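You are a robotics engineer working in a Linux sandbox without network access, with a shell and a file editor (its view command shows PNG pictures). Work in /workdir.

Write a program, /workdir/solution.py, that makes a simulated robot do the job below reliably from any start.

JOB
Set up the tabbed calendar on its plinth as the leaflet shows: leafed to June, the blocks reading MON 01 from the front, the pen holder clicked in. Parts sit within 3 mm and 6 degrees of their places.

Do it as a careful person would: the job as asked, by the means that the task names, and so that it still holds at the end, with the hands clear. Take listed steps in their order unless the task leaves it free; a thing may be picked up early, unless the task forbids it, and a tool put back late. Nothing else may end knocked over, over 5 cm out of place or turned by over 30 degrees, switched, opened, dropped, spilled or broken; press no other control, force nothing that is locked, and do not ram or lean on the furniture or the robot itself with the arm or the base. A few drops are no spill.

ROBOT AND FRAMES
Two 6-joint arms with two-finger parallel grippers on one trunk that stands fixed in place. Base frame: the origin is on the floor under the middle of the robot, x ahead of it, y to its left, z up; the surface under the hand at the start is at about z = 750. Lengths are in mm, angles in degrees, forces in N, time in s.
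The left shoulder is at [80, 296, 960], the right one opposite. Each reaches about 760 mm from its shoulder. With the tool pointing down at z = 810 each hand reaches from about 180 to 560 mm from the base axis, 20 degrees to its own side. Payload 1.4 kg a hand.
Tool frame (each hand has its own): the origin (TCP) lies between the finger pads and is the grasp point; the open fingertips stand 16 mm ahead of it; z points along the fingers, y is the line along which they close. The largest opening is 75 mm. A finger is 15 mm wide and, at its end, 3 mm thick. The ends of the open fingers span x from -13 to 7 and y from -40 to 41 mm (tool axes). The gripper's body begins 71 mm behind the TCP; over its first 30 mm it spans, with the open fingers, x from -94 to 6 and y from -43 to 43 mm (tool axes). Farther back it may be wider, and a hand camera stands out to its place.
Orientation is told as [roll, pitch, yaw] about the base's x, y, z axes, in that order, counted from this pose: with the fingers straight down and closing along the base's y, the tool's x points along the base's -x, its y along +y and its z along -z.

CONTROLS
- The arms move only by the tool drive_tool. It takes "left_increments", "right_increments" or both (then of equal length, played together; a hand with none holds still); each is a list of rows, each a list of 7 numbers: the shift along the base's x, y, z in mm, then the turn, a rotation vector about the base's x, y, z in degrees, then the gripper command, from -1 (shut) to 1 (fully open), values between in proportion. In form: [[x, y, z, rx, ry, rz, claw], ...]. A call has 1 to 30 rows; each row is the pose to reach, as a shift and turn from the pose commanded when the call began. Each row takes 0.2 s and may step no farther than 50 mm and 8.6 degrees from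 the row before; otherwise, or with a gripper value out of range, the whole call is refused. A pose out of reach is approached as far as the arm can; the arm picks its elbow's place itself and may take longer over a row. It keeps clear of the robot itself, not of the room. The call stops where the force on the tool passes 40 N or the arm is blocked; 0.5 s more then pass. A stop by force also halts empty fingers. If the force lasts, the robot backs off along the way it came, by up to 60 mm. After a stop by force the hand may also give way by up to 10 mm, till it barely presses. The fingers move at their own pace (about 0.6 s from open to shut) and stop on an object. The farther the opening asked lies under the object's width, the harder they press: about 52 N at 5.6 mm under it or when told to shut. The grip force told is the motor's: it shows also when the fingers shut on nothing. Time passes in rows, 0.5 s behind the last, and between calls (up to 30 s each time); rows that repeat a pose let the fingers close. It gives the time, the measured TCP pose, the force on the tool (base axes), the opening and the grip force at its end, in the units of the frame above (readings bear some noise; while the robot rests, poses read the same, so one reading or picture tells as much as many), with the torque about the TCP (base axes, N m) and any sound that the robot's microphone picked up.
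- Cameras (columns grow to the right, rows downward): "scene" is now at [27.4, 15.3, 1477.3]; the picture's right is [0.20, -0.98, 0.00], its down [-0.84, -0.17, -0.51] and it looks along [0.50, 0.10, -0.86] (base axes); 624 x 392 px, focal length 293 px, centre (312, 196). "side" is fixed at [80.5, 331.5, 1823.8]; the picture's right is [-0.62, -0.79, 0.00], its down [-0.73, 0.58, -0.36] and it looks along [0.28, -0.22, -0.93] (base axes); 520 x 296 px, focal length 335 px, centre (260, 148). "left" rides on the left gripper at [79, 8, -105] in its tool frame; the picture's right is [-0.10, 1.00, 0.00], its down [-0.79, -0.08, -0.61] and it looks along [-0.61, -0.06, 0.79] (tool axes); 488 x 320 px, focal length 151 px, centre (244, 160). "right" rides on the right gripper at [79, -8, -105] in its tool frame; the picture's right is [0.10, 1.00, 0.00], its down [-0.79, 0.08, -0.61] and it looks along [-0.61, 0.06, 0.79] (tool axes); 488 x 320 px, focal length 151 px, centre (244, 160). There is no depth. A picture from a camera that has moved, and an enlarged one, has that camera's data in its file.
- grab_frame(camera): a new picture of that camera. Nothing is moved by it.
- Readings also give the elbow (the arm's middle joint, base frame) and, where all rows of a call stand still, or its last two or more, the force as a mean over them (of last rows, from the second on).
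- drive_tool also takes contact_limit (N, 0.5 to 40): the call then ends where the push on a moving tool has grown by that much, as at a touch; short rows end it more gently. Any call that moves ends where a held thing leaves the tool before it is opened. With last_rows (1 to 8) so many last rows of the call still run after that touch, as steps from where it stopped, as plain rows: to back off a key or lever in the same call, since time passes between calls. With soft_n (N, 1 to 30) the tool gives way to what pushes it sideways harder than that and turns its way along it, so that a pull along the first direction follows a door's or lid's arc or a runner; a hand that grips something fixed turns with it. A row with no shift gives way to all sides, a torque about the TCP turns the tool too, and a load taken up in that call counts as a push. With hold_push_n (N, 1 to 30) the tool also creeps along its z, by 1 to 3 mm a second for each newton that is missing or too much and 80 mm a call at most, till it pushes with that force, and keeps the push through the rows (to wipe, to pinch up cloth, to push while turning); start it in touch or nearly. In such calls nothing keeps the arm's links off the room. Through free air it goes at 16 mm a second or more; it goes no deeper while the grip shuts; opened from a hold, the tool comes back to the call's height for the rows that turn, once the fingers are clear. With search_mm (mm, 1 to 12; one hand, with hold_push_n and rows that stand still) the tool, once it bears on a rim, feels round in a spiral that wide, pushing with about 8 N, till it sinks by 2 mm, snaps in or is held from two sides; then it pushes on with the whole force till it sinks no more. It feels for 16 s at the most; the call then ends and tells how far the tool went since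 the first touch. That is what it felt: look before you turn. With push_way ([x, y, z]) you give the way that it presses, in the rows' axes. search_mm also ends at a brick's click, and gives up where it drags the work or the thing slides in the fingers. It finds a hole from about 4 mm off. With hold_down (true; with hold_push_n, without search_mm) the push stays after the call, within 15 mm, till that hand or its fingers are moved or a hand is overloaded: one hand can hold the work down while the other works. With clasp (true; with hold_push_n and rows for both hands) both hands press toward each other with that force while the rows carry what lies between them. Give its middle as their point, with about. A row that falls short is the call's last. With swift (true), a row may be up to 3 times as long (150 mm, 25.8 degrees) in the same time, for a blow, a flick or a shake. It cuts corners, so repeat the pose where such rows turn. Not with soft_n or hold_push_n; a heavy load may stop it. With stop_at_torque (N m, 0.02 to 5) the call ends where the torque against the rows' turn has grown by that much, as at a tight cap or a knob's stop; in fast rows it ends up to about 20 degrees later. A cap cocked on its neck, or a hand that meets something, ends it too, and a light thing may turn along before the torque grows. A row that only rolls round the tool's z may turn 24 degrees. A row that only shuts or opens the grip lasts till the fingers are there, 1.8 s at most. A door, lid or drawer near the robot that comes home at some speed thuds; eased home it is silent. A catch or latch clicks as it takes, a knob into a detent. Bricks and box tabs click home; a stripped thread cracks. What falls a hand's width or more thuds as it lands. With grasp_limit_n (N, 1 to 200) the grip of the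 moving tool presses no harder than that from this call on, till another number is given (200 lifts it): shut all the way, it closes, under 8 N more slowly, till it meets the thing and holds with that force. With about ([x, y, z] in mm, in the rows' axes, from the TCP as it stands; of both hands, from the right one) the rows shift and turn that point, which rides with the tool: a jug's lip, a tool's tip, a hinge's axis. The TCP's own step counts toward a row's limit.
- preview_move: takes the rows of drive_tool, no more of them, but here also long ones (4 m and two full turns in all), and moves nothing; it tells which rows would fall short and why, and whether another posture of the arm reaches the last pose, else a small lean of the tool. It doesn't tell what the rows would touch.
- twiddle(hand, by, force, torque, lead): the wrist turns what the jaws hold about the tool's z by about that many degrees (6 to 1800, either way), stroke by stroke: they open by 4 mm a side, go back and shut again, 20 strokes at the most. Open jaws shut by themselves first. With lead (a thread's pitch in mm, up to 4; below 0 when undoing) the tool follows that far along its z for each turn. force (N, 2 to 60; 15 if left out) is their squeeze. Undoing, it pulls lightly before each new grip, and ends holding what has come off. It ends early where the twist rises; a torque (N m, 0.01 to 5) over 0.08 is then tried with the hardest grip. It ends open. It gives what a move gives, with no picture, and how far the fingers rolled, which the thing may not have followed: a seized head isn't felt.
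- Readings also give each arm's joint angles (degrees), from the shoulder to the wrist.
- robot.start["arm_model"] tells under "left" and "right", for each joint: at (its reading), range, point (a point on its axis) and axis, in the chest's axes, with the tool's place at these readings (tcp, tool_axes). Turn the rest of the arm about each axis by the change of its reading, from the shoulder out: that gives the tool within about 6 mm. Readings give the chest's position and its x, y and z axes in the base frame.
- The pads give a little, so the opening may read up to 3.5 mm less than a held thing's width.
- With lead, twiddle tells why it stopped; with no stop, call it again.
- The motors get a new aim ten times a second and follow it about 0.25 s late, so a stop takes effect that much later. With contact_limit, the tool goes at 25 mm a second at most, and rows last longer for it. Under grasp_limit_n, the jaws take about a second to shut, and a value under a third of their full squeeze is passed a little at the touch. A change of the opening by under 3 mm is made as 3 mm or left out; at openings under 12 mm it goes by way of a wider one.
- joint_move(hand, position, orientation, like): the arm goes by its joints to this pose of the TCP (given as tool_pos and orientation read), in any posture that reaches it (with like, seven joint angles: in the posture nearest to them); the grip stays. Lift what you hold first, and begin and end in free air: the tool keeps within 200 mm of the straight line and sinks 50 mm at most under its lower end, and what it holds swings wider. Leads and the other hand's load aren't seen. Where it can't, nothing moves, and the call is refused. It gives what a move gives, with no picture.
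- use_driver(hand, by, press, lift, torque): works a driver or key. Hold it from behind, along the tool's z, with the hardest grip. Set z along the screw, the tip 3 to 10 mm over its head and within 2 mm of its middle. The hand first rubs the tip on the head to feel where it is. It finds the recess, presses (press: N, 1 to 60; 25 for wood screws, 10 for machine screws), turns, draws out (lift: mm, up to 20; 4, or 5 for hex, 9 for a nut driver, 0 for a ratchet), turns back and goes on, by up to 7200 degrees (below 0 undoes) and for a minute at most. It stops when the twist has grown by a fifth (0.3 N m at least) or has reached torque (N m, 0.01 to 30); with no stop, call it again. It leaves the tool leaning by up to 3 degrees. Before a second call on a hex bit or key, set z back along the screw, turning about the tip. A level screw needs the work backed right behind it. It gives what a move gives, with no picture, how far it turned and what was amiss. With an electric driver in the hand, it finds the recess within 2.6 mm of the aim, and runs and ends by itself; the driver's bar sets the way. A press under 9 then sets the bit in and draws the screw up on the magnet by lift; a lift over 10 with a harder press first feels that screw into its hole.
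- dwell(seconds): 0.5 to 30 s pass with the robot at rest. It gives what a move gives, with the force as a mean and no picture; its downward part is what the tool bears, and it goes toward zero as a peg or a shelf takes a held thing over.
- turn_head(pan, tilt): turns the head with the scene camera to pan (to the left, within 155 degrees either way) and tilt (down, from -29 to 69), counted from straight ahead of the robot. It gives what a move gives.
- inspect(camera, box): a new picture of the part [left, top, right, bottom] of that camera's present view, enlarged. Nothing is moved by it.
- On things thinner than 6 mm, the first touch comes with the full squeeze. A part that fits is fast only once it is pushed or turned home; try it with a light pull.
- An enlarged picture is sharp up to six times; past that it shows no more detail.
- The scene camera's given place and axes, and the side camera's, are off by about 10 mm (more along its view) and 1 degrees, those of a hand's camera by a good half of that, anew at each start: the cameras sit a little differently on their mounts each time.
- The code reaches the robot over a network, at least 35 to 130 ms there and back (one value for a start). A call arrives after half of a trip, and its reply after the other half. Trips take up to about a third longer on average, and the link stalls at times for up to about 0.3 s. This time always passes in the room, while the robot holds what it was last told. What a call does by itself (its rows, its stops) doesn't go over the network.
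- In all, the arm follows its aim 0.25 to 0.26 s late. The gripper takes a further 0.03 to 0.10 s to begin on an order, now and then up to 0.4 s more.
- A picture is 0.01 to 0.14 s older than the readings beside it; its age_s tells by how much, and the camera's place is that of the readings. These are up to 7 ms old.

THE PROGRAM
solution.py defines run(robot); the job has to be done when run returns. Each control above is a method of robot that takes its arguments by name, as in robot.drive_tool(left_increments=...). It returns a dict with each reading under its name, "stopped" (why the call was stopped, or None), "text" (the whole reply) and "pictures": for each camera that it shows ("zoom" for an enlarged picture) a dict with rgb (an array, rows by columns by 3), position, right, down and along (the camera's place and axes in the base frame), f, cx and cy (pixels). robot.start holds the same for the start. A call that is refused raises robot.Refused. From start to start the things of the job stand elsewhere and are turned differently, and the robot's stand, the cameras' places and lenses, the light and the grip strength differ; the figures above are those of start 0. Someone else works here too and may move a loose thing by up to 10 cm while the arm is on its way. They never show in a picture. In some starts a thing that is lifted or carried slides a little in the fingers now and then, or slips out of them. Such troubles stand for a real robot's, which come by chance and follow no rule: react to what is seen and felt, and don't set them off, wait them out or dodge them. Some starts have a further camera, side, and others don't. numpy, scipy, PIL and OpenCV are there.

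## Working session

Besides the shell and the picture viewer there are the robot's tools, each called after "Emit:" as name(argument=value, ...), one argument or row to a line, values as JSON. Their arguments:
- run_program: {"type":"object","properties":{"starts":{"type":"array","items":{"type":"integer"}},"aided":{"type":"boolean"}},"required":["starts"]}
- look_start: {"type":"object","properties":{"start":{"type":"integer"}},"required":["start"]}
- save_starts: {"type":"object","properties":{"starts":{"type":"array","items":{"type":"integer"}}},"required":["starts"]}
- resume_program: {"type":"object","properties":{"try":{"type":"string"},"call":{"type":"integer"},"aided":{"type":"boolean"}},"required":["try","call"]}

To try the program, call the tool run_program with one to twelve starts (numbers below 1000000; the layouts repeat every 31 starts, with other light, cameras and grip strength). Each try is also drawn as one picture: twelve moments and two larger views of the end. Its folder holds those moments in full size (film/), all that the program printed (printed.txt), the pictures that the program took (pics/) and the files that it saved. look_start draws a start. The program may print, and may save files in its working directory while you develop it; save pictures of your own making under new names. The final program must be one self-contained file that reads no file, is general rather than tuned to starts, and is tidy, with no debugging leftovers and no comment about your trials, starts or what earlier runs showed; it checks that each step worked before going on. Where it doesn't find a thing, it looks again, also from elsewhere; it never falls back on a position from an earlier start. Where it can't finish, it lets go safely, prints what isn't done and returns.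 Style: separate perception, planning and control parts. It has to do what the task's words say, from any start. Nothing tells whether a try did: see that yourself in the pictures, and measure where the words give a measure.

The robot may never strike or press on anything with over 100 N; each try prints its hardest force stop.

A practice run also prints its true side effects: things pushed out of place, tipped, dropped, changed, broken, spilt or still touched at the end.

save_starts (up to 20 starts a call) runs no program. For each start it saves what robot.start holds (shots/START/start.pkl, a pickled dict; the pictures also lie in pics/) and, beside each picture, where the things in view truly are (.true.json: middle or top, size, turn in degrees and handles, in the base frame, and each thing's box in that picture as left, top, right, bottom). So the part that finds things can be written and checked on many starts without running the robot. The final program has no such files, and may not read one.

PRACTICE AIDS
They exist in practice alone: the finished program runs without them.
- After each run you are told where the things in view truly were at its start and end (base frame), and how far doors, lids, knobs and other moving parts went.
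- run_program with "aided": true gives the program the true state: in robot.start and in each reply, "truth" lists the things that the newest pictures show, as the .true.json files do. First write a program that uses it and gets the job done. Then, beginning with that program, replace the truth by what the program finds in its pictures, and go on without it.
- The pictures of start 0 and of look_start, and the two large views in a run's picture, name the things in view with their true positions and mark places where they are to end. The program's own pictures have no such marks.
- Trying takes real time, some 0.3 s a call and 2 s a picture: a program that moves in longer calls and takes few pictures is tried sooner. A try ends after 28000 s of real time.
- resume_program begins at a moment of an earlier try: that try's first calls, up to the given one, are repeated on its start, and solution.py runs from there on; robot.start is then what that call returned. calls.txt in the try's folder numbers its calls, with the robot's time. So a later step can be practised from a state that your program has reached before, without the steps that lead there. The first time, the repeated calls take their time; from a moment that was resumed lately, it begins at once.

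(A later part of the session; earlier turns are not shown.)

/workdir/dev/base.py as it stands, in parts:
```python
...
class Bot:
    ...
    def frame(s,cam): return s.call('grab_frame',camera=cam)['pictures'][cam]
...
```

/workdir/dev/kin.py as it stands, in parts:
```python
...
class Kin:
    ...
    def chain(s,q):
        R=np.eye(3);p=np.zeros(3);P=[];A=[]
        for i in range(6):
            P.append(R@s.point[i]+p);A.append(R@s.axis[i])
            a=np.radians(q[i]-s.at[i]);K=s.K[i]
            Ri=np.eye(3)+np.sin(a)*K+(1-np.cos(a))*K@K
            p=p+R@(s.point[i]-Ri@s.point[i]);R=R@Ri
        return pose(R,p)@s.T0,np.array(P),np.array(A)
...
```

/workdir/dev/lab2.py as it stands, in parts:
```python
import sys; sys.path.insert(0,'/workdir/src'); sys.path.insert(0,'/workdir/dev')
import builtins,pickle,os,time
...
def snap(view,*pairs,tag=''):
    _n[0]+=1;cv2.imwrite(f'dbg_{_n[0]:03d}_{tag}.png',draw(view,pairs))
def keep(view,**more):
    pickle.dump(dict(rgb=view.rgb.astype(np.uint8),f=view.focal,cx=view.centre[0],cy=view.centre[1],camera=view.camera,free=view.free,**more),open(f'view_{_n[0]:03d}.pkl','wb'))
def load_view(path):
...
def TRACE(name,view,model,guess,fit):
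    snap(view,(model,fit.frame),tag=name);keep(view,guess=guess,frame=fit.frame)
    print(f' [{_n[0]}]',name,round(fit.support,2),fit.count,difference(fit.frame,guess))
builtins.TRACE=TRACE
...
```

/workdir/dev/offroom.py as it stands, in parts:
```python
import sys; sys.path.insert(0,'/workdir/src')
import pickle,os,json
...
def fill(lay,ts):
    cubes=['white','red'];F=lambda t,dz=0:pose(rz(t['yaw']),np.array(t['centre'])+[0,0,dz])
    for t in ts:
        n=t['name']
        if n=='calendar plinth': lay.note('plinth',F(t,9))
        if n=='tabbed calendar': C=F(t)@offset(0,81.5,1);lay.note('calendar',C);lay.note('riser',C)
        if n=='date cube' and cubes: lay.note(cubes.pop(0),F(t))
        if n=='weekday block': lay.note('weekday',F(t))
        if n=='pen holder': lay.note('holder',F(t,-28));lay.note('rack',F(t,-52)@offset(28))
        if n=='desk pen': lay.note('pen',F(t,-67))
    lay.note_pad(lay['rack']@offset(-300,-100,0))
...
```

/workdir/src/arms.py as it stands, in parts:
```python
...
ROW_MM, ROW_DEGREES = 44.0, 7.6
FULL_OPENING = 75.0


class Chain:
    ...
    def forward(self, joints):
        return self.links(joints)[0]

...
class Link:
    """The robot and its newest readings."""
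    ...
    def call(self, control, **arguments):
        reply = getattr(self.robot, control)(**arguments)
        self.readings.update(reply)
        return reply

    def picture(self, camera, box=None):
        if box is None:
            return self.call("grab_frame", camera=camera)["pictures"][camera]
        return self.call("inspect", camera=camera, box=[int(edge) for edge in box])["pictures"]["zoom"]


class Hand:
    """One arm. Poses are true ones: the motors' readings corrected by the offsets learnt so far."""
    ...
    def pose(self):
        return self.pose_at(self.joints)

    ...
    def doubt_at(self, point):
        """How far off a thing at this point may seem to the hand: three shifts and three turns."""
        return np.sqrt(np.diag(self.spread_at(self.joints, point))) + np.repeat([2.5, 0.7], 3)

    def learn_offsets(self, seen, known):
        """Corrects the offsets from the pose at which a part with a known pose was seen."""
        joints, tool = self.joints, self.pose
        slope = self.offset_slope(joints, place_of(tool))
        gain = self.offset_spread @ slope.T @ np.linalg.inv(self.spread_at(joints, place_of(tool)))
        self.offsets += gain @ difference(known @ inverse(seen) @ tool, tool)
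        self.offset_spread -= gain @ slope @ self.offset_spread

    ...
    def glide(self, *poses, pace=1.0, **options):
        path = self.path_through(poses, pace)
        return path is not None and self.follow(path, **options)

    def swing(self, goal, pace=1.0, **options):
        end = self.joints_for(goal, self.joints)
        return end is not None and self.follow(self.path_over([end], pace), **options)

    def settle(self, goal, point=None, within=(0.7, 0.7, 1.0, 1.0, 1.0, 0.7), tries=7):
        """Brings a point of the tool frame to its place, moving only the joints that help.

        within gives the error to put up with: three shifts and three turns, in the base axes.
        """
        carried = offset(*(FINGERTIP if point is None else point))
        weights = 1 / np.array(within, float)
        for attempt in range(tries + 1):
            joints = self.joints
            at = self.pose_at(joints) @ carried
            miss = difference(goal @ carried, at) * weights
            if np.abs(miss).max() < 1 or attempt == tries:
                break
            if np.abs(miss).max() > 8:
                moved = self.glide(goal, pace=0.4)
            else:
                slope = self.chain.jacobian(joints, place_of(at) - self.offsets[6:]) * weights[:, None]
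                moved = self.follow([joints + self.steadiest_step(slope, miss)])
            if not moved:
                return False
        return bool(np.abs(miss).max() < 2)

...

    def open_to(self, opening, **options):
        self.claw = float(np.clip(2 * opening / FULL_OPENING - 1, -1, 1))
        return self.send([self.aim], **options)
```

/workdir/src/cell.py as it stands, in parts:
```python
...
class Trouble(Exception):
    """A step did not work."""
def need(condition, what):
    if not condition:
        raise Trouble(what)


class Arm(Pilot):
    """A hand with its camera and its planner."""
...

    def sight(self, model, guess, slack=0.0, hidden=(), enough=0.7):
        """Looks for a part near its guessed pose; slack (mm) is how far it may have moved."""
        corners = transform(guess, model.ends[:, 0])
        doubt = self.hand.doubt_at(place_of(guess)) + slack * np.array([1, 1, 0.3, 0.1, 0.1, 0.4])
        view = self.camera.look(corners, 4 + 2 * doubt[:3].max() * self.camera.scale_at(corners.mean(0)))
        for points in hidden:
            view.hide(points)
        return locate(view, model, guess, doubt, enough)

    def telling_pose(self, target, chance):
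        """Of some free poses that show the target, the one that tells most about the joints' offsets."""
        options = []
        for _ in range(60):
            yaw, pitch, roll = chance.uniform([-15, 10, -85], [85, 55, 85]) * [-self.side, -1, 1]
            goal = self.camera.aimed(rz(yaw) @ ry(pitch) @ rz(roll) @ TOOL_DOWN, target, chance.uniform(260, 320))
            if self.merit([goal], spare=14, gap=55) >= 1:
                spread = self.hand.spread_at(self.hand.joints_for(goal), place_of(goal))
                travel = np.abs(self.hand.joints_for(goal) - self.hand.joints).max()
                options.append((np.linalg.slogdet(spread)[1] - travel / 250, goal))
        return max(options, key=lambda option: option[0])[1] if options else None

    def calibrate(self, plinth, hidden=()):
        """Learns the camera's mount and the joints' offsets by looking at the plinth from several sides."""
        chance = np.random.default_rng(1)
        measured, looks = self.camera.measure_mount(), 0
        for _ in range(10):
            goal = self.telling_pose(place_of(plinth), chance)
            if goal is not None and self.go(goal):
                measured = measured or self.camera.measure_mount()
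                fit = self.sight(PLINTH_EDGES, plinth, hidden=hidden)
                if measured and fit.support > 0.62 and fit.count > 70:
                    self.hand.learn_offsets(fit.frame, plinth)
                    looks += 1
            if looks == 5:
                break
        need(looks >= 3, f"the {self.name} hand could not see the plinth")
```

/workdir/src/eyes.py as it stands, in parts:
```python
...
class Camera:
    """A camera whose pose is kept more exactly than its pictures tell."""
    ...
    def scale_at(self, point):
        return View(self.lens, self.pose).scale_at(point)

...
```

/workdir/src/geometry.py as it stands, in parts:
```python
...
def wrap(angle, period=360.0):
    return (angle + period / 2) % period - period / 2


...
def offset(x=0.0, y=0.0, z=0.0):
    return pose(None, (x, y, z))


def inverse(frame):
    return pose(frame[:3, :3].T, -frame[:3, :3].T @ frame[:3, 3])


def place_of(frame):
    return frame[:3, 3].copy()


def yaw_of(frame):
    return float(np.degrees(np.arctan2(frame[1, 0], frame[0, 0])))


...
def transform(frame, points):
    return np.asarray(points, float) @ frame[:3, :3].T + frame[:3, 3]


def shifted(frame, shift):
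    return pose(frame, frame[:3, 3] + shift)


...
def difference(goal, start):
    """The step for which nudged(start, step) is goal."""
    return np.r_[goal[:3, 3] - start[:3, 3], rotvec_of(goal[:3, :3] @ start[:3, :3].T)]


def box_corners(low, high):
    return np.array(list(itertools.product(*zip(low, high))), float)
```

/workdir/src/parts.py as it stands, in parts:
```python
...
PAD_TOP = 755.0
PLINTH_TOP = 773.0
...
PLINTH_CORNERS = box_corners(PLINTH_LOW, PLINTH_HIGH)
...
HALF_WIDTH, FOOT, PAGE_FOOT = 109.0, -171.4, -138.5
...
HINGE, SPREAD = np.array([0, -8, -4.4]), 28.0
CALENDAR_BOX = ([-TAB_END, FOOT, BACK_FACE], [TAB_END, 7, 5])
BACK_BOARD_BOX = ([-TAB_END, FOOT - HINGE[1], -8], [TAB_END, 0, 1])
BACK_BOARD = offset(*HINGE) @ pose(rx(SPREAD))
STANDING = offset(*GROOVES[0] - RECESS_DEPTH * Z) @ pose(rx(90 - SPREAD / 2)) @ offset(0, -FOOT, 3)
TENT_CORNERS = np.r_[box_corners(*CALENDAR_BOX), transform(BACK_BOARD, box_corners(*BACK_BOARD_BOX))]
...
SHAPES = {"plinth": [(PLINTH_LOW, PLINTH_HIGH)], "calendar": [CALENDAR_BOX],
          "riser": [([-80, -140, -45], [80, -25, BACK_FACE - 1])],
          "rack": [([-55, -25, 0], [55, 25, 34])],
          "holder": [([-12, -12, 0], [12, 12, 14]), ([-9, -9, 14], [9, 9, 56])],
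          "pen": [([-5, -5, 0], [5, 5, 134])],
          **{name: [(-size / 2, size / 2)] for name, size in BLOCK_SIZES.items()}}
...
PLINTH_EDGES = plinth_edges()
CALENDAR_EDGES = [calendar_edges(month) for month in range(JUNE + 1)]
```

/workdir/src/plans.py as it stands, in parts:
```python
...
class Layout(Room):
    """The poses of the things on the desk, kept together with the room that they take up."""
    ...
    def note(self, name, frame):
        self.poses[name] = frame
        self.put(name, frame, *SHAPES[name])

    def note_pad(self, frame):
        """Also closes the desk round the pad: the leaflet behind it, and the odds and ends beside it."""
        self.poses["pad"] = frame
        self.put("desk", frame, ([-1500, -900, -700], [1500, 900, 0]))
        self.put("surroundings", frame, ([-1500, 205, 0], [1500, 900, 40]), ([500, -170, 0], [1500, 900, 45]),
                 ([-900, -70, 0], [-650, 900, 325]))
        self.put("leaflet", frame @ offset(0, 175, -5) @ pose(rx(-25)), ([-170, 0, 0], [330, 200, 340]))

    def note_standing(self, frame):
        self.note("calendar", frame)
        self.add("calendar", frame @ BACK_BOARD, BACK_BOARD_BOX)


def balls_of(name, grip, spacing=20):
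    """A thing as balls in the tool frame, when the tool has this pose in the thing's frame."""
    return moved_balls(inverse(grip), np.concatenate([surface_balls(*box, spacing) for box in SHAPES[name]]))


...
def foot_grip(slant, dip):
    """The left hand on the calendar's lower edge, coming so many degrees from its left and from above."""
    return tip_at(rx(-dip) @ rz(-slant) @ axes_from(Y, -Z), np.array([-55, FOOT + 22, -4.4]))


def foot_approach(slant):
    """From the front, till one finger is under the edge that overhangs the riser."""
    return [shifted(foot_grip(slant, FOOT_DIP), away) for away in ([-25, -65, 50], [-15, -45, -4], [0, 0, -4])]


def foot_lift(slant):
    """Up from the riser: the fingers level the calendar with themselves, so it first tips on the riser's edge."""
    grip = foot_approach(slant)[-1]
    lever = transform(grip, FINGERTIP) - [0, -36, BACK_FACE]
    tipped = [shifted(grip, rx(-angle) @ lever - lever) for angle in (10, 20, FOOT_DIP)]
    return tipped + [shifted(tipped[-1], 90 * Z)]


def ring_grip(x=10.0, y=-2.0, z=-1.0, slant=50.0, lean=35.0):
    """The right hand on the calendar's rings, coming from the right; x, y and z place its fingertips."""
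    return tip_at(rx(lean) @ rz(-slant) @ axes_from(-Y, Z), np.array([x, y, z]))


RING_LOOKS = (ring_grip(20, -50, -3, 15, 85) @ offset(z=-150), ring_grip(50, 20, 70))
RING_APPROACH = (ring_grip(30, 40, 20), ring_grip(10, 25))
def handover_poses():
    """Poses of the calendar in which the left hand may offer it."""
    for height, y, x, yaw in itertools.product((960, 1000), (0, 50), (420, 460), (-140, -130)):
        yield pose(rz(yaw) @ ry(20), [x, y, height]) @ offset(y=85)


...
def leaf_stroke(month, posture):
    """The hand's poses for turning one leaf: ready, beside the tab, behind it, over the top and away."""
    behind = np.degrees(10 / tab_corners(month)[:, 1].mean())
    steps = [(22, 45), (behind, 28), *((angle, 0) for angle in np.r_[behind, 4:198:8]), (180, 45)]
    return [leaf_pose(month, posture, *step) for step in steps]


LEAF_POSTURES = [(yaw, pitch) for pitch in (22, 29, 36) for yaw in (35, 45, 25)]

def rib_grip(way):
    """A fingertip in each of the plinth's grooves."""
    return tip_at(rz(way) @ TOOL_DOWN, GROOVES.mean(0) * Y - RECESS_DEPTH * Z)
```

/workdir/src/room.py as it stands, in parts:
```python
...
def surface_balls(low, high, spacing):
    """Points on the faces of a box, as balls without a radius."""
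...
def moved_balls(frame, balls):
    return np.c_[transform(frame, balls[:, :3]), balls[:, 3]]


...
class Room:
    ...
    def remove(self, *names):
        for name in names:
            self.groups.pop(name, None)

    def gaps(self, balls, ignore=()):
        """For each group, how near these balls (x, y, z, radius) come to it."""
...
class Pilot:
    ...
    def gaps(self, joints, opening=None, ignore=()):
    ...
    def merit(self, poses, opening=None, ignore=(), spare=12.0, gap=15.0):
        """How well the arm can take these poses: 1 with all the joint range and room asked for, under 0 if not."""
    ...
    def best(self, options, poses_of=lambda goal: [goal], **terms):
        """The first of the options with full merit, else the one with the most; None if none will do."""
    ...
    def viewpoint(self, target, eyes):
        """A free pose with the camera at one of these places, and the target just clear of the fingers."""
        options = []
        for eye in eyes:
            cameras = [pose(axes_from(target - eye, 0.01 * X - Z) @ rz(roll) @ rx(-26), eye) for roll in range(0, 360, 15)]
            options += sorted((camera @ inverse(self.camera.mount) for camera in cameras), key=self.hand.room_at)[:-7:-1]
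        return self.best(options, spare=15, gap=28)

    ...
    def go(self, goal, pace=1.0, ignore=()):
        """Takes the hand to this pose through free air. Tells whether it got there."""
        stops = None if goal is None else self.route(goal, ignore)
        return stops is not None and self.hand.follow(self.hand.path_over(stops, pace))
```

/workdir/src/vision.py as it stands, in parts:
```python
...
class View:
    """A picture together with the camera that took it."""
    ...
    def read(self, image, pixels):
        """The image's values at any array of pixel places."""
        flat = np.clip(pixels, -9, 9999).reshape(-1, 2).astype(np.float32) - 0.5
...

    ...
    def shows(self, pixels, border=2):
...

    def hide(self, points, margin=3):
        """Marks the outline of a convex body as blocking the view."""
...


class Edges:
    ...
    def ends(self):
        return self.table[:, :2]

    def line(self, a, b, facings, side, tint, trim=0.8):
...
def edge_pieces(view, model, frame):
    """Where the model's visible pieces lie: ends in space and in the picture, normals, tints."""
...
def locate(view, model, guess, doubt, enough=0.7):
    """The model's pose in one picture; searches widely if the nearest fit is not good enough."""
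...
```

```bash
cd /workdir && python3 - <<'E'
s=open('/workdir/src/plans.py').read()
s=s.replace("itertools.product((960, 1000), (0, 50), (420, 460), (-140, -130))","itertools.product((960, 1000), (50, 0), (460, 420), (-130, -140))")
s=s.replace("for yaw in (35, 45, 25)]","for yaw in (35, 45, 25, 15)]")
s+='''

def plinth_ways(layout):
    """Ways to turn the plinth toward the robot: lists of its poses, out from under the calendar, up, round and down."""
    start, pad = layout["plinth"], layout["pad"]
    body = balls_of("plinth", np.eye(4))

    def free_above(frame):
        return min(min(layout.gaps(moved_balls(shifted(frame, lift * Z), body), ("plinth", "desk")).values())
                   for lift in (0, 20, 40)) > 6

    slides = (shifted(start, pad[:3, :3] @ [right, 0, 6]) for right in range(0, 70, 10))
    slid = next(filter(free_above, slides), shifted(start, 6 * Z))
    hub = transform(pad, [35, -5, 80])
    for short, x, y in itertools.product((0, 5, -5, 10, -10, 15, -15), (37, 25, 50), (25, 10, 40, -5)):
        end = pad @ pose(rz(short), [x, y, PLINTH_TOP - PAD_TOP])
        if free_above(end):
            angle = wrap(yaw_of(end) - yaw_of(start))
            for whole in (angle, angle - 360 * np.sign(angle)):
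                turning = [pose(rz(yaw_of(start) + part), hub) for part in np.linspace(0, whole, 9)]
                yield [shifted(start, 6 * Z), slid, shifted(slid, 56 * Z), *turning, shifted(end, 62 * Z), end]
'''
open('/workdir/src/plans.py','w').write(s)
s=open('/workdir/src/arms.py').read()
s=s.replace('''    def open_to(''','''    def lean(self, shift, rows=1):
        """Commands the hand that much farther, so that it presses on what it touches."""
        return self.send([shifted(self.aim, np.multiply(shift, (k + 1) / rows)) for k in range(rows)])

    def open_to(''')
open('/workdir/src/arms.py','w').write(s)
s=open('/workdir/src/cell.py').read()
a=s.index('    def sight(');b=s.index('    def telling_pose')
s=s[:a]+'''    def sight(self, model, guess, least, slack=0.0, hidden=()):
        """The pose of a part near the guessed one, or None if less than the least share of its edges shows.

        slack (mm) is how far it may have moved; hidden lists bodies that block the view, by their corners.
        """
        corners = transform(guess, model.ends[:, 0])
        doubt = self.hand.doubt_at(place_of(guess)) + slack * np.array([1, 1, 0.3, 0.1, 0.1, 0.4])
        view = self.camera.look(corners, 4 + 2 * doubt[:3].max() * self.camera.scale_at(corners.mean(0)))
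        for points in hidden:
            view.hide(points)
        fit = locate(view, model, guess, doubt, least + 0.1)
        return fit.frame if fit.support >= least and fit.count >= 16 else None

    def close_in(self, grip, before, within=1.0):
        """Comes to rest exactly on the pose before a grip, then goes straight on to the grip."""
        hand = self.hand
        need(hand.glide(before, pace=0.6), f"the {self.name} hand was held up")
        hand.settle(before, within=np.multiply(within, FINE), tries=4)
        need(hand.glide(grip, pace=0.3), f"the {self.name} hand was held up")
        hand.settle(grip, within=np.multiply(1.5 * within, FINE), tries=2)

    def holds(self, width, leeway=2.5):
        return abs(self.hand.opening - width) < leeway

    def let_go(self, opening, back=50.0):
        self.hand.open_to(opening)
        self.load = self.load[:0]
        self.hand.glide(self.hand.pose @ offset(z=-back), pace=0.5)

'''+s[b:]
s=s.replace('''                fit = self.sight(PLINTH_EDGES, plinth, hidden=hidden)
                if measured and fit.support > 0.62 and fit.count > 70:
                    self.hand.learn_offsets(fit.frame, plinth)''','''                seen = self.sight(PLINTH_EDGES, plinth, 0.65, hidden=hidden)
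                if measured and seen is not None:
                    self.hand.learn_offsets(seen, plinth)''')
open('/workdir/src/cell.py','w').write(s)
s=open('/workdir/src/arms.py').read()
s=s.replace("FULL_OPENING = 75.0","FULL_OPENING = 75.0\nFINE = (0.7, 0.7, 1.0, 1.0, 1.0, 0.7)").replace("within=(0.7, 0.7, 1.0, 1.0, 1.0, 0.7)","within=FINE")
open('/workdir/src/arms.py','w').write(s)
E
cat > src/job.py <<'E'
from cell import *
# ======================================================================
# The job, step by step
# ======================================================================
RIB_WIDTH, BOARDS_WIDTH, RINGS_WIDTH = 70.6, 4.0, 11.4


class Job:
    def __init__(self, robot):
        self.link, self.layout = Link(robot), Layout()
        self.head = Camera(self.link, "scene")
        self.left, self.right = self.arms = [Arm(self.link, name, self.layout) for name in ("left", "right")]
        self.left.other, self.right.other = self.right, self.left

    def park(self):
        for arm in self.arms:
            arm.park()

    def calendar_corners(self):
        return transform(self.layout["calendar"], box_corners(*CALENDAR_BOX))

    def calibrate(self):
        for arm in self.arms:
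            arm.calibrate(self.layout["plinth"], [self.calendar_corners()])
            arm.park()

    # ---- the plinth ----

    def plan_plinth_turn(self):
        for way in plinth_ways(self.layout):
            for arm, grip in itertools.product(self.arms, (rib_grip(0), rib_grip(180))):
                if arm.merit([frame @ grip for frame in way[::-1]], FULL_OPENING, ("plinth",), spare=2, gap=5) >= 1:
                    return arm, grip, way
        raise Trouble("there is no room to turn the plinth")

    def turn_plinth(self):
        arm, grip, way = self.plan_plinth_turn()
        hand, plinth = arm.hand, self.layout["plinth"]
        hand.open_to(FULL_OPENING)
        need(arm.go(shifted(plinth @ grip, 65 * Z)), "the plinth is out of reach")
        seen = arm.sight(PLINTH_EDGES, plinth, 0.6, hidden=[self.calendar_corners()])
        need(seen is not None, "the plinth is not where it was")
        arm.close_in(shifted(seen @ grip, 2 * Z), shifted(seen @ grip, 12 * Z))
        hand.lean(-10 * Z, rows=3)
        for force in (10, 200):
            hand.open_to(0, grasp_limit_n=force)
        need(arm.holds(RIB_WIDTH), "the fingers missed the plinth's grooves")
        way = [frame @ grip for frame in way]
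        for goal in way[:3]:
            hand.glide(goal, pace=0.3)
            hand.settle(goal, within=np.full(6, 2.5), tries=3)
        hand.glide(*way[3:-1], pace=0.7)
        hand.settle(way[-2], within=np.full(6, 2.0), tries=3)
        hand.glide(shifted(way[-1], 6 * Z), pace=0.4)
        hand.glide(way[-1], pace=0.1, learn=False)
        hand.lean(-10 * Z, rows=3)
        arm.let_go(FULL_OPENING, 70)
        self.layout.note("plinth", way[-1] @ inverse(grip))

    # ---- step 1: the calendar into the grooves ----

    def lift_calendar(self):
        """Takes the lying calendar by its lower edge. Gives the left hand's pose in the calendar's frame."""
        arm, hand, lying = self.left, self.left.hand, self.layout["calendar"]
        looks = [lying @ pose(rx(20) @ rz(yaw) @ TOOL_DOWN, [-30, -150, 150]) for yaw in (60, 90, 30)]
        need(arm.go(arm.best(looks)), "the calendar is out of reach")
        lying = arm.sight(CALENDAR_EDGES[0], lying, 0.7, slack=10)
        need(lying is not None, "the calendar is not where it was")
        slant = arm.best((30, 35, 25, 20, 40), lambda each: [lying @ at for at in foot_approach(each) + foot_lift(each)],
                         opening=32, ignore=("calendar", "desk"), spare=8, gap=8)
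        need(slant is not None, "the calendar's lower edge is out of reach")
        ready, before, grip = foot_approach(slant)
        hand.open_to(32)
        need(arm.go(lying @ ready), "the calendar is out of reach")
        lying = arm.sight(CALENDAR_EDGES[0], lying, 0.45)
        need(lying is not None, "the calendar is not where it was")
        arm.close_in(lying @ grip, lying @ before, within=2)
        hand.open_to(0, grasp_limit_n=200)
        hand.glide(*[lying @ at for at in foot_lift(slant)], pace=0.4)
        need(arm.holds(BOARDS_WIDTH), "the left hand missed the calendar")
        self.layout.remove("calendar")
        arm.load = balls_of("calendar", foot_grip(slant, 0))
        return foot_grip(slant, 0)

    def take_by_rings(self, calendar, looks):
        """Closes the right hand on the rings. Gives its pose in the calendar's frame."""
        arm, hand = self.right, self.right.hand
        hand.open_to(50)
        for look, slack in zip(looks, (10, 0)):
            need(arm.go(calendar @ look), "the calendar's rings are out of reach")
            calendar = arm.sight(CALENDAR_EDGES[0], calendar, 0.5, slack)
            need(calendar is not None, "the right hand can't see the calendar")
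        hand.glide(calendar @ RING_APPROACH[0], pace=0.6)
        arm.close_in(calendar @ ring_grip(), calendar @ RING_APPROACH[1])
        grip = inverse(calendar) @ hand.pose
        hand.open_to(0, grasp_limit_n=200)
        need(arm.holds(RINGS_WIDTH), "the right hand missed the calendar's rings")
        return grip

    def hand_over(self, foot):
        """Passes the calendar to the right hand. Once its lower edge is let go, its back board swings out."""
        left, right = self.arms
        offers = (each for each in handover_poses() if right.merit(
            [each @ at for at in (*RING_LOOKS, *RING_APPROACH, ring_grip())], 50, ("other arm",), spare=8) >= 1)
        offer = left.best(offers, lambda each: [each @ foot], spare=8)
        need(offer is not None and left.go(offer @ foot, pace=0.6), "there is no room to pass the calendar over")
        left.hand.settle(offer @ foot, within=np.full(6, 3.0), tries=2)
        need(left.holds(BOARDS_WIDTH), "the calendar slipped from the left hand")
        grip = self.take_by_rings(left.hand.pose @ inverse(foot), RING_LOOKS)
        left.let_go(40, 70)
        right.load = np.r_[balls_of("calendar", grip), moved_balls(inverse(grip) @ BACK_BOARD, surface_balls(*BACK_BOARD_BOX, 20))]
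        left.park()
        return grip

    def watch_calendar(self, calendar):
        """The pose of the upright calendar in the plinth's frame, as the left hand sees the two."""
        arm, plinth = self.left, self.layout["plinth"]
        view = arm.camera.look(np.r_[transform(plinth, PLINTH_CORNERS), transform(calendar, TENT_CORNERS)], 14)
        front = locate(view, CALENDAR_EDGES[0], calendar, (8, 8, 8, 2, 2, 2), 0.6)
        view.hide(transform(front.frame, TENT_CORNERS))
        base = locate(view, PLINTH_EDGES, plinth, arm.hand.doubt_at(place_of(plinth)))
        need(front.support > 0.5 and base.support > 0.55, "the left hand can't see the calendar over the plinth")
        return inverse(base.frame) @ front.frame

    def set_in_grooves(self, grip):
        left, right = self.arms
        hand, plinth = right.hand, self.layout["plinth"]
        need(right.go(shifted(plinth @ STANDING @ grip, 45 * Z), pace=0.5), "there is no way to the plinth")
        left.hand.open_to(0)
        eyes = transform(plinth, [[-240, -170, 190], [-260, -150, 220], [-200, -200, 220]])
        need(left.go(left.viewpoint(transform(plinth, [-30, 10, 45]), eyes)), "the left hand can't get a view")
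        for height in (25, 12, 12, 12, 12):
            goal = shifted(plinth @ STANDING @ grip, height * Z)
            hand.glide(goal, pace=0.3)
            hand.settle(goal, transform(inverse(grip), [0, FOOT, -40]), (1, 1, 1.5, 0.8, 0.5, 0.5))
            need(right.holds(RINGS_WIDTH), "the calendar slipped from the right hand")
            seen = self.watch_calendar(hand.pose @ inverse(grip))
            grip = inverse(plinth @ seen) @ hand.pose
            if seating_error(shifted(seen, -12 * Z)) < 1.5:
                break
        for height in (5, 0, -3):
            hand.glide(shifted(plinth @ STANDING @ grip, height * Z), pace=0.1, learn=False)
        right.let_go(34)
        self.layout.note_standing(plinth @ STANDING)
        seen = self.watch_calendar(plinth @ STANDING)
        self.layout.note_standing(plinth @ seen)
        need(seating_error(seen) < 2.2, "the calendar does not stand in its grooves")

    def stand_calendar(self):
        self.set_in_grooves(self.hand_over(self.lift_calendar()))

    # ---- step 2: leafing ----

    def turn_leaf(self, month):
        """Lifts one leaf by its tab and lets it fall behind; the right hand takes the tabs on the right."""
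        arm = self.left if month % 2 else self.right
        hand, calendar = arm.hand, self.layout["calendar"]
        posture = arm.best(LEAF_POSTURES, lambda each: [calendar @ at for at in leaf_stroke(month, each)],
                           opening=0, ignore=("calendar",), spare=8, gap=9)
        need(posture is not None, "a tab is out of reach")
        ready, beside, behind, *over, away = leaf_stroke(month, posture)
        hand.open_to(0)
        need(arm.go(calendar @ ready), "there is no way to a tab")
        calendar = arm.sight(CALENDAR_EDGES[month], calendar, 0.45)
        need(calendar is not None, f"the {arm.name} hand can't see the tabs")
        arm.close_in(calendar @ behind, calendar @ beside, within=1.5)
        hand.glide(*[calendar @ at for at in over])
        hand.glide(calendar @ away)
E
cat >> src/plans.py <<'E'


def seating_error(calendar):
    """How far (mm) the calendar's feet are from their places at the worst, given its pose in the plinth's frame."""
    feet = np.array([[x, FOOT, -3] for x in (-70, 70)] + [transform(BACK_BOARD, [0, FOOT - HINGE[1], -3])])
    return float(np.abs(transform(calendar, feet) - transform(STANDING, feet)).max())
E
cat > dev/lab3.py <<'E'
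import sys; sys.path.insert(0,'/workdir/src'); sys.path.insert(0,'/workdir/dev')
import pickle,os,time,traceback
import job as _job,cell as _cell,eyes as _eyes,vision as _vision,arms as _arms
from job import *
np.set_printoptions(precision=1,suppress=True,linewidth=200)
LOG=open('log.txt','a') if '/runs/' in os.getcwd() else sys.stdout
def log(*a): print(*a,file=LOG,flush=True)
def truth(link,name,k=0):
    t=[t for t in link.readings.get('truth',[]) if t['name']==name]
    return t[k] if len(t)>k else None
def tr(link,*names):
    for t in link.readings.get('truth',[]):
        if any(n in t['name'] for n in names): log('   T',t['name'],t['centre'],t.get('yaw',''),t.get('tilt',''),t.get('now',''))
def draw(view,pairs,scale=1.5):
    im=cv2.resize(view.rgb.astype(np.uint8)[:,:,::-1],None,fx=scale,fy=scale,interpolation=cv2.INTER_CUBIC)
    for model,T in pairs:
        _,px,_,_=edge_pieces(view,model,T)
        for a,b in px: cv2.line(im,tuple(((a*scale-.5)*16).astype(int)),tuple(((b*scale-.5)*16).astype(int)),(0,255,0),1,cv2.LINE_AA,4)
    return im
_n=[0]
def snap(view,*pairs,tag='',**more):
    _n[0]+=1;cv2.imwrite(f'dbg_{_n[0]:03d}_{tag}.png',draw(view,pairs))
    pickle.dump(dict(rgb=view.rgb.astype(np.uint8),f=view.focal,cx=view.centre[0],cy=view.centre[1],camera=view.camera,free=view.free,**more),open(f'view_{_n[0]:03d}.pkl','wb'))
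def load_view(path):
    d=pickle.load(open(path,'rb'));v=View(d,d['camera']);v.free=d['free'];return v,d
_locate=_vision.locate
def traced(view,model,guess,doubt,*a,**k):
    fit=_locate(view,model,guess,doubt,*a,**k);f=sys._getframe(1);who=f.f_code.co_name
    if who=='sight': who=f.f_back.f_code.co_name
    snap(view,(model,fit.frame),tag=who,guess=guess,frame=fit.frame,doubt=doubt)
    log(f' [{_n[0]}]',who,round(fit.support,2),fit.count,difference(fit.frame,guess),'sp',fit.spread[:3]);return fit
if '/runs/' in os.getcwd():
    for m in list(sys.modules.values()):
        if getattr(m,'locate',None) is _locate: m.locate=traced
    _send=Hand.send
    def send(s,aims,**o):
        r=_send(s,aims,**o)
        if s.halted: log('  HALT',s.name,s.halted,s.link.readings.get(s.halted,''),s.joints)
        return r
    Hand.send=send
def fill(lay,ts):
    cubes=['white','red'];F=lambda t,dz=0:pose(rz(t['yaw']),np.array(t['centre'])+[0,0,dz])
    for t in ts:
        n=t['name']
        if n=='calendar plinth': lay.note('plinth',F(t,9))
        if n=='tabbed calendar': C=F(t)@offset(0,81.5,1);lay.note('calendar',C);lay.note('riser',C)
        if n=='date cube' and cubes: lay.note(cubes.pop(0),F(t))
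        if n=='weekday block': lay.note('weekday',F(t))
        if n=='pen holder': lay.note('holder',F(t,-28));lay.note('rack',F(t,-52)@offset(28))
        if n=='desk pen': lay.note('pen',F(t,-67))
    lay.note_pad(lay['rack']@offset(-300,-100,0))
def aided_survey(j):
    for a in j.arms: a.hand.swing(a.rest)
    snap(j.head.look(),tag='survey',truth=j.link.readings['truth']);fill(j.layout,j.link.readings['truth']);P=j.layout['plinth']
    v=j.head.look(transform(P,PLINTH_CORNERS),20);f=locate(v,PLINTH_EDGES,P,(20,20,20,1.5,1.5,2));j.head.pose=P@inverse(f.frame)@j.head.pose
    for k in('calendar','holder','weekday','white','red'):
        if k in j.layout.poses: snap(j.head.look(transform(j.layout[k],box_corners(*SHAPES[k][0])),25),tag=k,truth=j.link.readings['truth'])
def save(j,name):
    r=j.link.robot;j.link.robot=None;j.link.readings.pop('pictures',None);pickle.dump(j,open(name+'.pkl','wb'));j.link.robot=r
    log('saved',name,'clock',j.link.readings['clock'],'call',r._n-1)
def load(robot,path):
    j=pickle.load(open(path,'rb'));j.link.robot=robot;j.link.readings.update(robot.start);return j
def peek(j,*names):
    j.head.look(transform(j.layout['plinth'],box_corners([-200,-130,-20],[220,130,220])));tr(j.link,*names)
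E
cat > solution.py <<'E'
import sys; sys.path.insert(0,'/workdir/dev')
from lab3 import *
def run(robot):
    j=Job(robot)
    try:
        aided_survey(j);j.calibrate();save(j,'calibrated')
        if abs(wrap(yaw_of(j.layout['plinth'])+90))>25:
            j.turn_plinth();j.park();peek(j,'plinth');log(j.layout['plinth']);t=truth(j.link,'calendar plinth');j.layout.note('plinth',pose(rz(t['yaw']),np.array(t['centre'])+[0,0,9]));save(j,'turned')
        j.stand_calendar();peek(j,'tabbed cal');save(j,'stood')
        for m in range(5):
            j.turn_leaf(m);peek(j,'tabbed cal')
        j.park();save(j,'leafed')
    except Trouble as e:
        print('TROUBLE',e);log(traceback.format_exc())
E
```

```text
(no output)
```

Emit:
run_program(
  starts=[12,15],
  aided=true,
)

```text
start 12: the program ran to its end; ended at 111 s after 77 calls; force stops 0; side effects: none; picture: runs/025_start12/film.png
truly, at the start (base frame, mm): calendar plinth middle [409.0, 61.0, 764.0], turned 80.0 degrees; date cube middle [542.0, -315.0, 769.0], turned 128.0 degrees; tabbed calendar middle [377.0, 339.0, 794.0], turned -91.0 degrees; weekday block middle [306.0, -270.0, 770.0], turned -83.0 degrees; date cube middle [252.0, -299.0, 770.0], turned -155.0 degrees; desk pen middle [475.0, -292.0, 827.0], turned -90.0 degrees; pen holder middle [476.0, -234.0, 807.0], turned -91.0 degrees; desk pad middle [379.0, 39.0, 752.0], turned -91.0 degrees; tabbed january leaf middle [386.0, 337.0, 798.0], turned to -0.0 degrees (shut 0.0, open 329.0); tabbed march leaf middle [386.0, 337.0, 798.0], turned to -0.0 degrees (shut 0.0, open 329.0); tabbed may leaf middle [386.0, 337.0, 797.0], turned to -0.0 degrees (shut 0.0, open 329.0); back board middle [366.0, 339.0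, 792.0], turned to -0.0 degrees (shut 0.0, open 28.0); tabbed july leaf middle [387.0, 337.0, 797.0], turned to -0.0 degrees (shut 0.0, open 329.0); tabbed september leaf middle [387.0, 337.0, 796.0], turned to -0.0 degrees (shut 0.0, open 329.0); tabbed november leaf middle [387.0, 337.0, 796.0], turned to -0.0 degrees (shut 0.0, open 329.0); drilled block middle [476.0, -262.0, 772.0], turned -91.0 degrees
truly, at the end (base frame, mm): calendar plinth middle [409.0, 1.0, 764.0], turned -105.0 degrees; date cube middle [542.0, -315.0, 769.0], turned 128.0 degrees; tabbed calendar middle [377.0, 339.0, 794.0], turned -91.0 degrees; weekday block middle [306.0, -270.0, 770.0], turned -83.0 degrees; date cube middle [252.0, -299.0, 770.0], turned -155.0 degrees; desk pen middle [475.0, -292.0, 827.0], turned -90.0 degrees; pen holder middle [476.0, -234.0, 807.0], turned -91.0 degrees; back board middle [366.0, 339.0, 792.0], turned to -0.0 degrees (shut 0.0, open 28.0); tabbed february leaf middle [386.0, 341.0, 798.0], turned to -0.0 degrees (shut 0.0, open 329.0); tabbed april leaf middle [386.0, 341.0, 798.0], turned to -0.0 degrees (shut 0.0, open 329.0); tabbed june leaf middle [386.0, 341.0, 797.0], turned to -0.0 degrees (shut 0.0, open 329.0); tabbed august leaf middle [387.0, 341.0, 797.0], turned to -0.0 degrees (shut 0.0, open 329.0); tabbed october leaf middle [387.0, 341.0, 796.0], turned to -0.0 degrees (shut 0.0, open 329.0); tabbed december leaf middle [387.0, 341.0, 796.0], turned to -0.0 degrees (shut 0.0, open 329.0); memo block middle [407.0, 339.0, 773.0], turned -91.0 degrees; tabbed january leaf middle [386.0, 337.0, 798.0], turned to -0.0 degrees (shut 0.0, open 329.0)
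truly, parts that move: tabbed january leaf turns from 0 (shut) to 329 (open) degrees: -0 at the start, -0 to -0 on the way, -0 at the end; tabbed march leaf turns from 0 (shut) to 329 (open) degrees: -0 at the start, -0 to -0 on the way, -0 at the end; tabbed may leaf turns from 0 (shut) to 329 (open) degrees: -0 at the start, -0 to -0 on the way, -0 at the end; back board turns from 0 (shut) to 28 (open) degrees: -0 at the start, -0 to -0 on the way, -0 at the end; tabbed july leaf turns from 0 (shut) to 329 (open) degrees: -0 at the start, -0 to -0 on the way, -0 at the end; tabbed september leaf turns from 0 (shut) to 329 (open) degrees: -0 at the start, -0 to -0 on the way, -0 at the end; tabbed november leaf turns from 0 (shut) to 329 (open) degrees: -0 at the start, -0 to -0 on the way, -0 at the end; tabbed february leaf turns from 0 (shut) to 329 (open) degrees: -0 at the start, -0 to -0 on the way, -0 at the end
TROUBLE the left hand was held up

start 15: the program ran to its end; ended at 61 s after 43 calls; force stops 0; side effects: none; picture: runs/025_start15/film.png
truly, at the start (base frame, mm): calendar plinth middle [443.0, -32.0, 764.0], turned -108.0 degrees; date cube middle [348.0, -393.0, 770.0], turned 172.0 degrees; tabbed calendar middle [426.0, 301.0, 794.0], turned -90.0 degrees; weekday block middle [363.0, -309.0, 770.0], turned -82.0 degrees; date cube middle [447.0, -275.0, 770.0], turned 163.0 degrees; desk pen middle [532.0, -328.0, 827.0], turned -90.0 degrees; pen holder middle [533.0, -270.0, 807.0], turned -90.0 degrees; desk pad middle [432.0, 2.0, 752.0], turned -90.0 degrees; back board middle [415.0, 301.0, 792.0], turned to -0.0 degrees (shut 0.0, open 28.0); tabbed january leaf middle [435.0, 300.0, 798.0], turned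 to -0.0 degrees (shut 0.0, open 329.0); tabbed march leaf middle [435.0, 300.0, 798.0], turned to -0.0 degrees (shut 0.0, open 329.0); tabbed may leaf middle [436.0, 300.0, 797.0], turned to -0.0 degrees (shut 0.0, open 329.0); tabbed july leaf middle [436.0, 300.0, 797.0], turned to -0.0 degrees (shut 0.0, open 329.0); tabbed september leaf middle [436.0, 300.0, 796.0], turned to -0.0 degrees (shut 0.0, open 329.0); tabbed november leaf middle [437.0, 300.0, 796.0], turned to -0.0 degrees (shut 0.0, open 329.0); tabbed february leaf middle [435.0, 303.0, 798.0], turned to -0.0 degrees (shut 0.0, open 329.0)
truly, at the end (base frame, mm): calendar plinth middle [443.0, -32.0, 764.0], turned -108.0 degrees; date cube middle [348.0, -393.0, 770.0], turned 172.0 degrees; tabbed calendar middle [426.0, 301.0, 794.0], turned -90.0 degrees; weekday block middle [363.0, -309.0, 770.0], turned -82.0 degrees; date cube middle [447.0, -275.0, 770.0], turned 163.0 degrees; desk pen middle [532.0, -328.0, 827.0], turned -90.0 degrees; pen holder middle [533.0, -270.0, 807.0], turned -90.0 degrees; back board middle [415.0, 301.0, 792.0], turned to -0.0 degrees (shut 0.0, open 28.0); tabbed february leaf middle [435.0, 303.0, 798.0], turned to -0.0 degrees (shut 0.0, open 329.0); tabbed april leaf middle [435.0, 303.0, 798.0], turned to -0.0 degrees (shut 0.0, open 329.0); tabbed june leaf middle [436.0, 303.0, 797.0], turned to -0.0 degrees (shut 0.0, open 329.0); tabbed august leaf middle [436.0, 303.0, 797.0], turned to -0.0 degrees (shut 0.0, open 329.0); tabbed october leaf middle [436.0, 303.0, 796.0], turned to -0.0 degrees (shut 0.0, open 329.0); tabbed december leaf middle [437.0, 303.0, 796.0], turned to -0.0 degrees (shut 0.0, open 329.0); tabbed january leaf middle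 [435.0, 300.0, 798.0], turned to -0.0 degrees (shut 0.0, open 329.0); tabbed march leaf middle [435.0, 300.0, 798.0], turned to -0.0 degrees (shut 0.0, open 329.0)
truly, parts that move: back board turns from 0 (shut) to 28 (open) degrees: -0 at the start, -0 to -0 on the way, -0 at the end; tabbed january leaf turns from 0 (shut) to 329 (open) degrees: -0 at the start, -0 to -0 on the way, -0 at the end; tabbed march leaf turns from 0 (shut) to 329 (open) degrees: -0 at the start, -0 to -0 on the way, -0 at the end; tabbed may leaf turns from 0 (shut) to 329 (open) degrees: -0 at the start, -0 to -0 on the way, -0 at the end; tabbed july leaf turns from 0 (shut) to 329 (open) degrees: -0 at the start, -0 to -0 on the way, -0 at the end; tabbed september leaf turns from 0 (shut) to 329 (open) degrees: -0 at the start, -0 to -0 on the way, -0 at the end; tabbed november leaf turns from 0 (shut) to 329 (open) degrees: -0 at the start, -0 to -0 on the way, -0 at the end; tabbed february leaf turns from 0 (shut) to 329 (open) degrees: -0 at the start, -0 to -0 on the way, -0 at the end
TROUBLE the left hand was held up
```

```bash
cd /workdir && tail -n +12 runs/025_start12/log.txt | cut -c1-330; tail -n 18 runs/025_start15/log.txt | cut -c1-330
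```

```text
 [18] calibrate 0.73 180 [-0.9 -1.3 -1.  -0.1  0.  -0.2] sp [0.1 0.2 0.1]
 [19] calibrate 0.64 173 [ 0.4  0.   0.1  0.1  0.3 -0.1] sp [0.2 0.1 0.2]
 [20] calibrate 0.83 195 [ 1.1 -0.7  1.5 -0.1 -0.2  0.4] sp [0.1 0.2 0.2]
saved calibrated clock 51.4 call 35
 [21] turn_plinth 0.85 129 [-0.7 -2.   1.9 -0.2  0.  -0.4] sp [0.1 0.3 0.2]
   T calendar plinth [409.0, 1.0, 764.0] -105.0 0 
[[ -0.3   1.    0.  405.1]
 [ -1.   -0.3   0.    2.3]
 [  0.    0.    1.  773. ]
 [  0.    0.    0.    1. ]]
saved turned clock 102.1 call 71
 [22] lift_calendar 0.9 105 [-0.4  0.6 -0.3  0.3  0.4  0.2] sp [0.2 0.1 0.2]
 [23] lift_calendar 0.88 88 [-5.4  1.8 -6.5 -0.4  1.8 -0.2] sp [0.8 0.4 0.3]
  HALT left left hand out of reach, approached as far as the arm can row 3 (row 3: the arm would meet the robot's body; short by 12.0 mm and 0.0 degrees) [-70.4  39.2 130.3  39.8  32.8 -15.4]
Traceback (most recent call last):
  File "solution.py", line 9, in run
    j.stand_calendar();peek(j,'tabbed cal');save(j,'stood')
    ~~~~~~~~~~~~~~~~^^
  File "/workdir/src/job.py", line 150, in stand_calendar
    self.set_in_grooves(self.hand_over(self.lift_calendar()))
                                       ~~~~~~~~~~~~~~~~~~^^
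  File "/workdir/src/job.py", line 77, in lift_calendar
    arm.close_in(lying @ grip, lying @ before, within=2)
    ~~~~~~~~~~~~^^^^^^^^^^^^^^^^^^^^^^^^^^^^^^^^^^^^^^^^
  File "/workdir/src/cell.py", line 44, in close_in
    need(hand.glide(before, pace=0.6), f"the {self.name} hand was held up")
    ~~~~^^^^^^^^^^^^^^^^^^^^^^^^^^^^^^^^^^^^^^^^^^^^^^^^^^^^^^^^^^^^^^^^^^^
  File "/workdir/src/cell.py", line 13, in need
    raise Trouble(what)
cell.Trouble: the left hand was held up

  HALT left left hand out of reach, approached as far as the arm can row 3 (row 3: the arm would meet the robot's body; short by 19.0 mm and 0.0 degrees) [-58.7  31.6 142.1  11.4  29.1  10. ]
Traceback (most recent call last):
  File "solution.py", line 9, in run
    j.stand_calendar();peek(j,'tabbed cal');save(j,'stood')
    ~~~~~~~~~~~~~~~~^^
  File "/workdir/src/job.py", line 150, in stand_calendar
    self.set_in_grooves(self.hand_over(self.lift_calendar()))
                                       ~~~~~~~~~~~~~~~~~~^^
  File "/workdir/src/job.py", line 77, in lift_calendar
    arm.close_in(lying @ grip, lying @ before, within=2)
    ~~~~~~~~~~~~^^^^^^^^^^^^^^^^^^^^^^^^^^^^^^^^^^^^^^^^
  File "/workdir/src/cell.py", line 44, in close_in
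    need(hand.glide(before, pace=0.6), f"the {self.name} hand was held up")
    ~~~~^^^^^^^^^^^^^^^^^^^^^^^^^^^^^^^^^^^^^^^^^^^^^^^^^^^^^^^^^^^^^^^^^^^
  File "/workdir/src/cell.py", line 13, in need
    raise Trouble(what)
cell.Trouble: the left hand was held up
```

```bash
cd /workdir && cat > solution.py <<'E'
import sys; sys.path.insert(0,'/workdir/dev')
from lab3 import *
def run(robot):
    j=Job(robot)
    for a in j.arms: a.hand.swing(pose(TOOL_DOWN,[330,a.side*420,1000]))
    rng=np.random.default_rng(0);out=[];t0=time.time()
    for a in j.arms:
        h=a.hand;j0=h.joints;n=0
        while n<330:
            q=rng.uniform([-85,-25,85,-60,15,-110],[85,70,172,85,165,110])
            T=h.chain.forward(q)
            if not(60<T[0,3]<420 and 770<T[2,3]<1100) or T[2,2]>0.1: continue
            n+=1
            rows=[[*map(float,difference(h.chain.forward(j0+(q-j0)*s),h.aim)),1.0] for s in np.linspace(0,1,13)[1:]]
            try: r=robot.preview_move(**{a.name+'_increments':rows})
            except robot.Refused as e: out.append((a.name,j0,q,'REFUSED '+str(e)));continue
            out.append((a.name,j0,q,r['text']))
    pickle.dump(out,open('probe.pkl','wb'));print(time.time()-t0)
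    for o in out[:5]: print(o[2],o[3][:400])
    j.link.call('turn_head',pan=60,tilt=69);j.link.picture('scene')
    j.link.call('turn_head',pan=0,tilt=69);j.link.picture('scene')
    j.left.hand.swing(j.left.hand.chain.forward(np.array([30,30,70,80,40,60.])));j.link.picture('left');j.link.picture('right')
E
```

```text
(no output)
```

Emit:
run_program(
  starts=[0],
)

```text
start 0: the program ran to its end; ended at 77 s after 669 calls; force stops 0; side effects: none; picture: runs/026_start0/film.png
truly, at the start (base frame, mm): calendar plinth middle [469.0, 116.0, 764.0], turned -90.0 degrees; date cube middle [420.0, -233.0, 770.0], turned 65.0 degrees; tabbed calendar middle [438.0, 453.0, 794.0], turned -90.0 degrees; weekday block middle [387.0, -141.0, 770.0], turned -3.0 degrees; date cube middle [323.0, -6.0, 770.0], turned -24.0 degrees; desk pen middle [540.0, -177.0, 827.0], turned -90.0 degrees; pen holder middle [541.0, -119.0, 807.0], turned -90.0 degrees; pen middle [440.0, -510.0, 755.0], turned -10.0 degrees; pen middle [400.0, -555.0, 755.0], turned 5.0 degrees; desk pad middle [441.0, 153.0, 752.0], turned -90.0 degrees; back board middle [426.0, 453.0, 792.0], turned to -0.0 degrees (shut 0.0, open 28.0); highlighter middle [420.0, -605.0, 759.0], turned -4.0 degrees; tabbed january leaf middle [447.0, 451.0, 798.0], turned to -0.0 degrees (shut 0.0, open 329.0); tabbed march leaf middle [447.0, 451.0, 798.0], turned to -0.0 degrees (shut 0.0, open 329.0); tabbed may leaf middle [447.0, 451.0, 797.0], turned to -0.0 degrees (shut 0.0, open 329.0); tabbed july leaf middle [448.0, 451.0, 797.0], turned to -0.0 degrees (shut 0.0, open 329.0)
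truly, at the end (base frame, mm): calendar plinth middle [469.0, 116.0, 764.0], turned -90.0 degrees; date cube middle [420.0, -233.0, 770.0], turned 65.0 degrees; tabbed calendar middle [438.0, 453.0, 794.0], turned -90.0 degrees; weekday block middle [387.0, -141.0, 770.0], turned -3.0 degrees; date cube middle [323.0, -6.0, 770.0], turned -24.0 degrees; desk pen middle [540.0, -177.0, 827.0], turned -90.0 degrees; pen holder middle [541.0, -119.0, 807.0], turned -90.0 degrees; pen middle [440.0, -510.0, 755.0], turned -10.0 degrees; pen middle [400.0, -555.0, 755.0], turned 5.0 degrees; highlighter middle [420.0, -605.0, 759.0], turned -4.0 degrees; desk pad middle [441.0, 153.0, 752.0], turned -90.0 degrees; drilled block middle [541.0, -147.0, 772.0], turned -90.0 degrees; sticky notes middle [590.0, -580.0, 755.0], turned -78.0 degrees; pad of post slips middle [370.0, -750.0, 754.0], turned -86.0 degrees
truly, parts that move: back board turns from 0 (shut) to 28 (open) degrees: -0 at the start, -0 to -0 on the way, -0 at the end; tabbed january leaf turns from 0 (shut) to 329 (open) degrees: -0 at the start, -0 to -0 on the way, -0 at the end; tabbed march leaf turns from 0 (shut) to 329 (open) degrees: -0 at the start, -0 to -0 on the way, -0 at the end; tabbed may leaf turns from 0 (shut) to 329 (open) degrees: -0 at the start, -0 to -0 on the way, -0 at the end; tabbed july leaf turns from 0 (shut) to 329 (open) degrees: -0 at the start, -0 to -0 on the way, -0 at the end; tabbed february leaf turns from 0 (shut) to 329 (open) degrees: -0 at the start, -0 to -0 on the way, -0 at the end; tabbed april leaf turns from 0 (shut) to 329 (open) degrees: -0 at the start, -0 to -0 on the way, -0 at the end; tabbed june leaf turns from 0 (shut) to 329 (open) degrees: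 -0 at the start, -0 to -0 on the way, -0 at the end
82.65301609039307
[  18.1   44.3  132.3   75.6  137.4 -109.4] every row is in reach
[ 60.8 -21.8 148.5 -34.5 144.5   9.1] every row is in reach
[ 16.    7.1 119.1  69.1  49.1  27.1] every row is in reach
[-27.9 -10.7 124.2  55.5  49.6 -98.6] every row is in reach
[-14.5  44.8 146.9  75.1  32.2  50.4] left hand would fall short: row 10, 11, 12 (row 10: the arm would meet the robot's body; short by 19.0 mm and 14.0 degrees; no clear posture reaches the last pose from here; it does with the tool turned by [19.0, -6.0, -22.0] degrees about the base axes)
```

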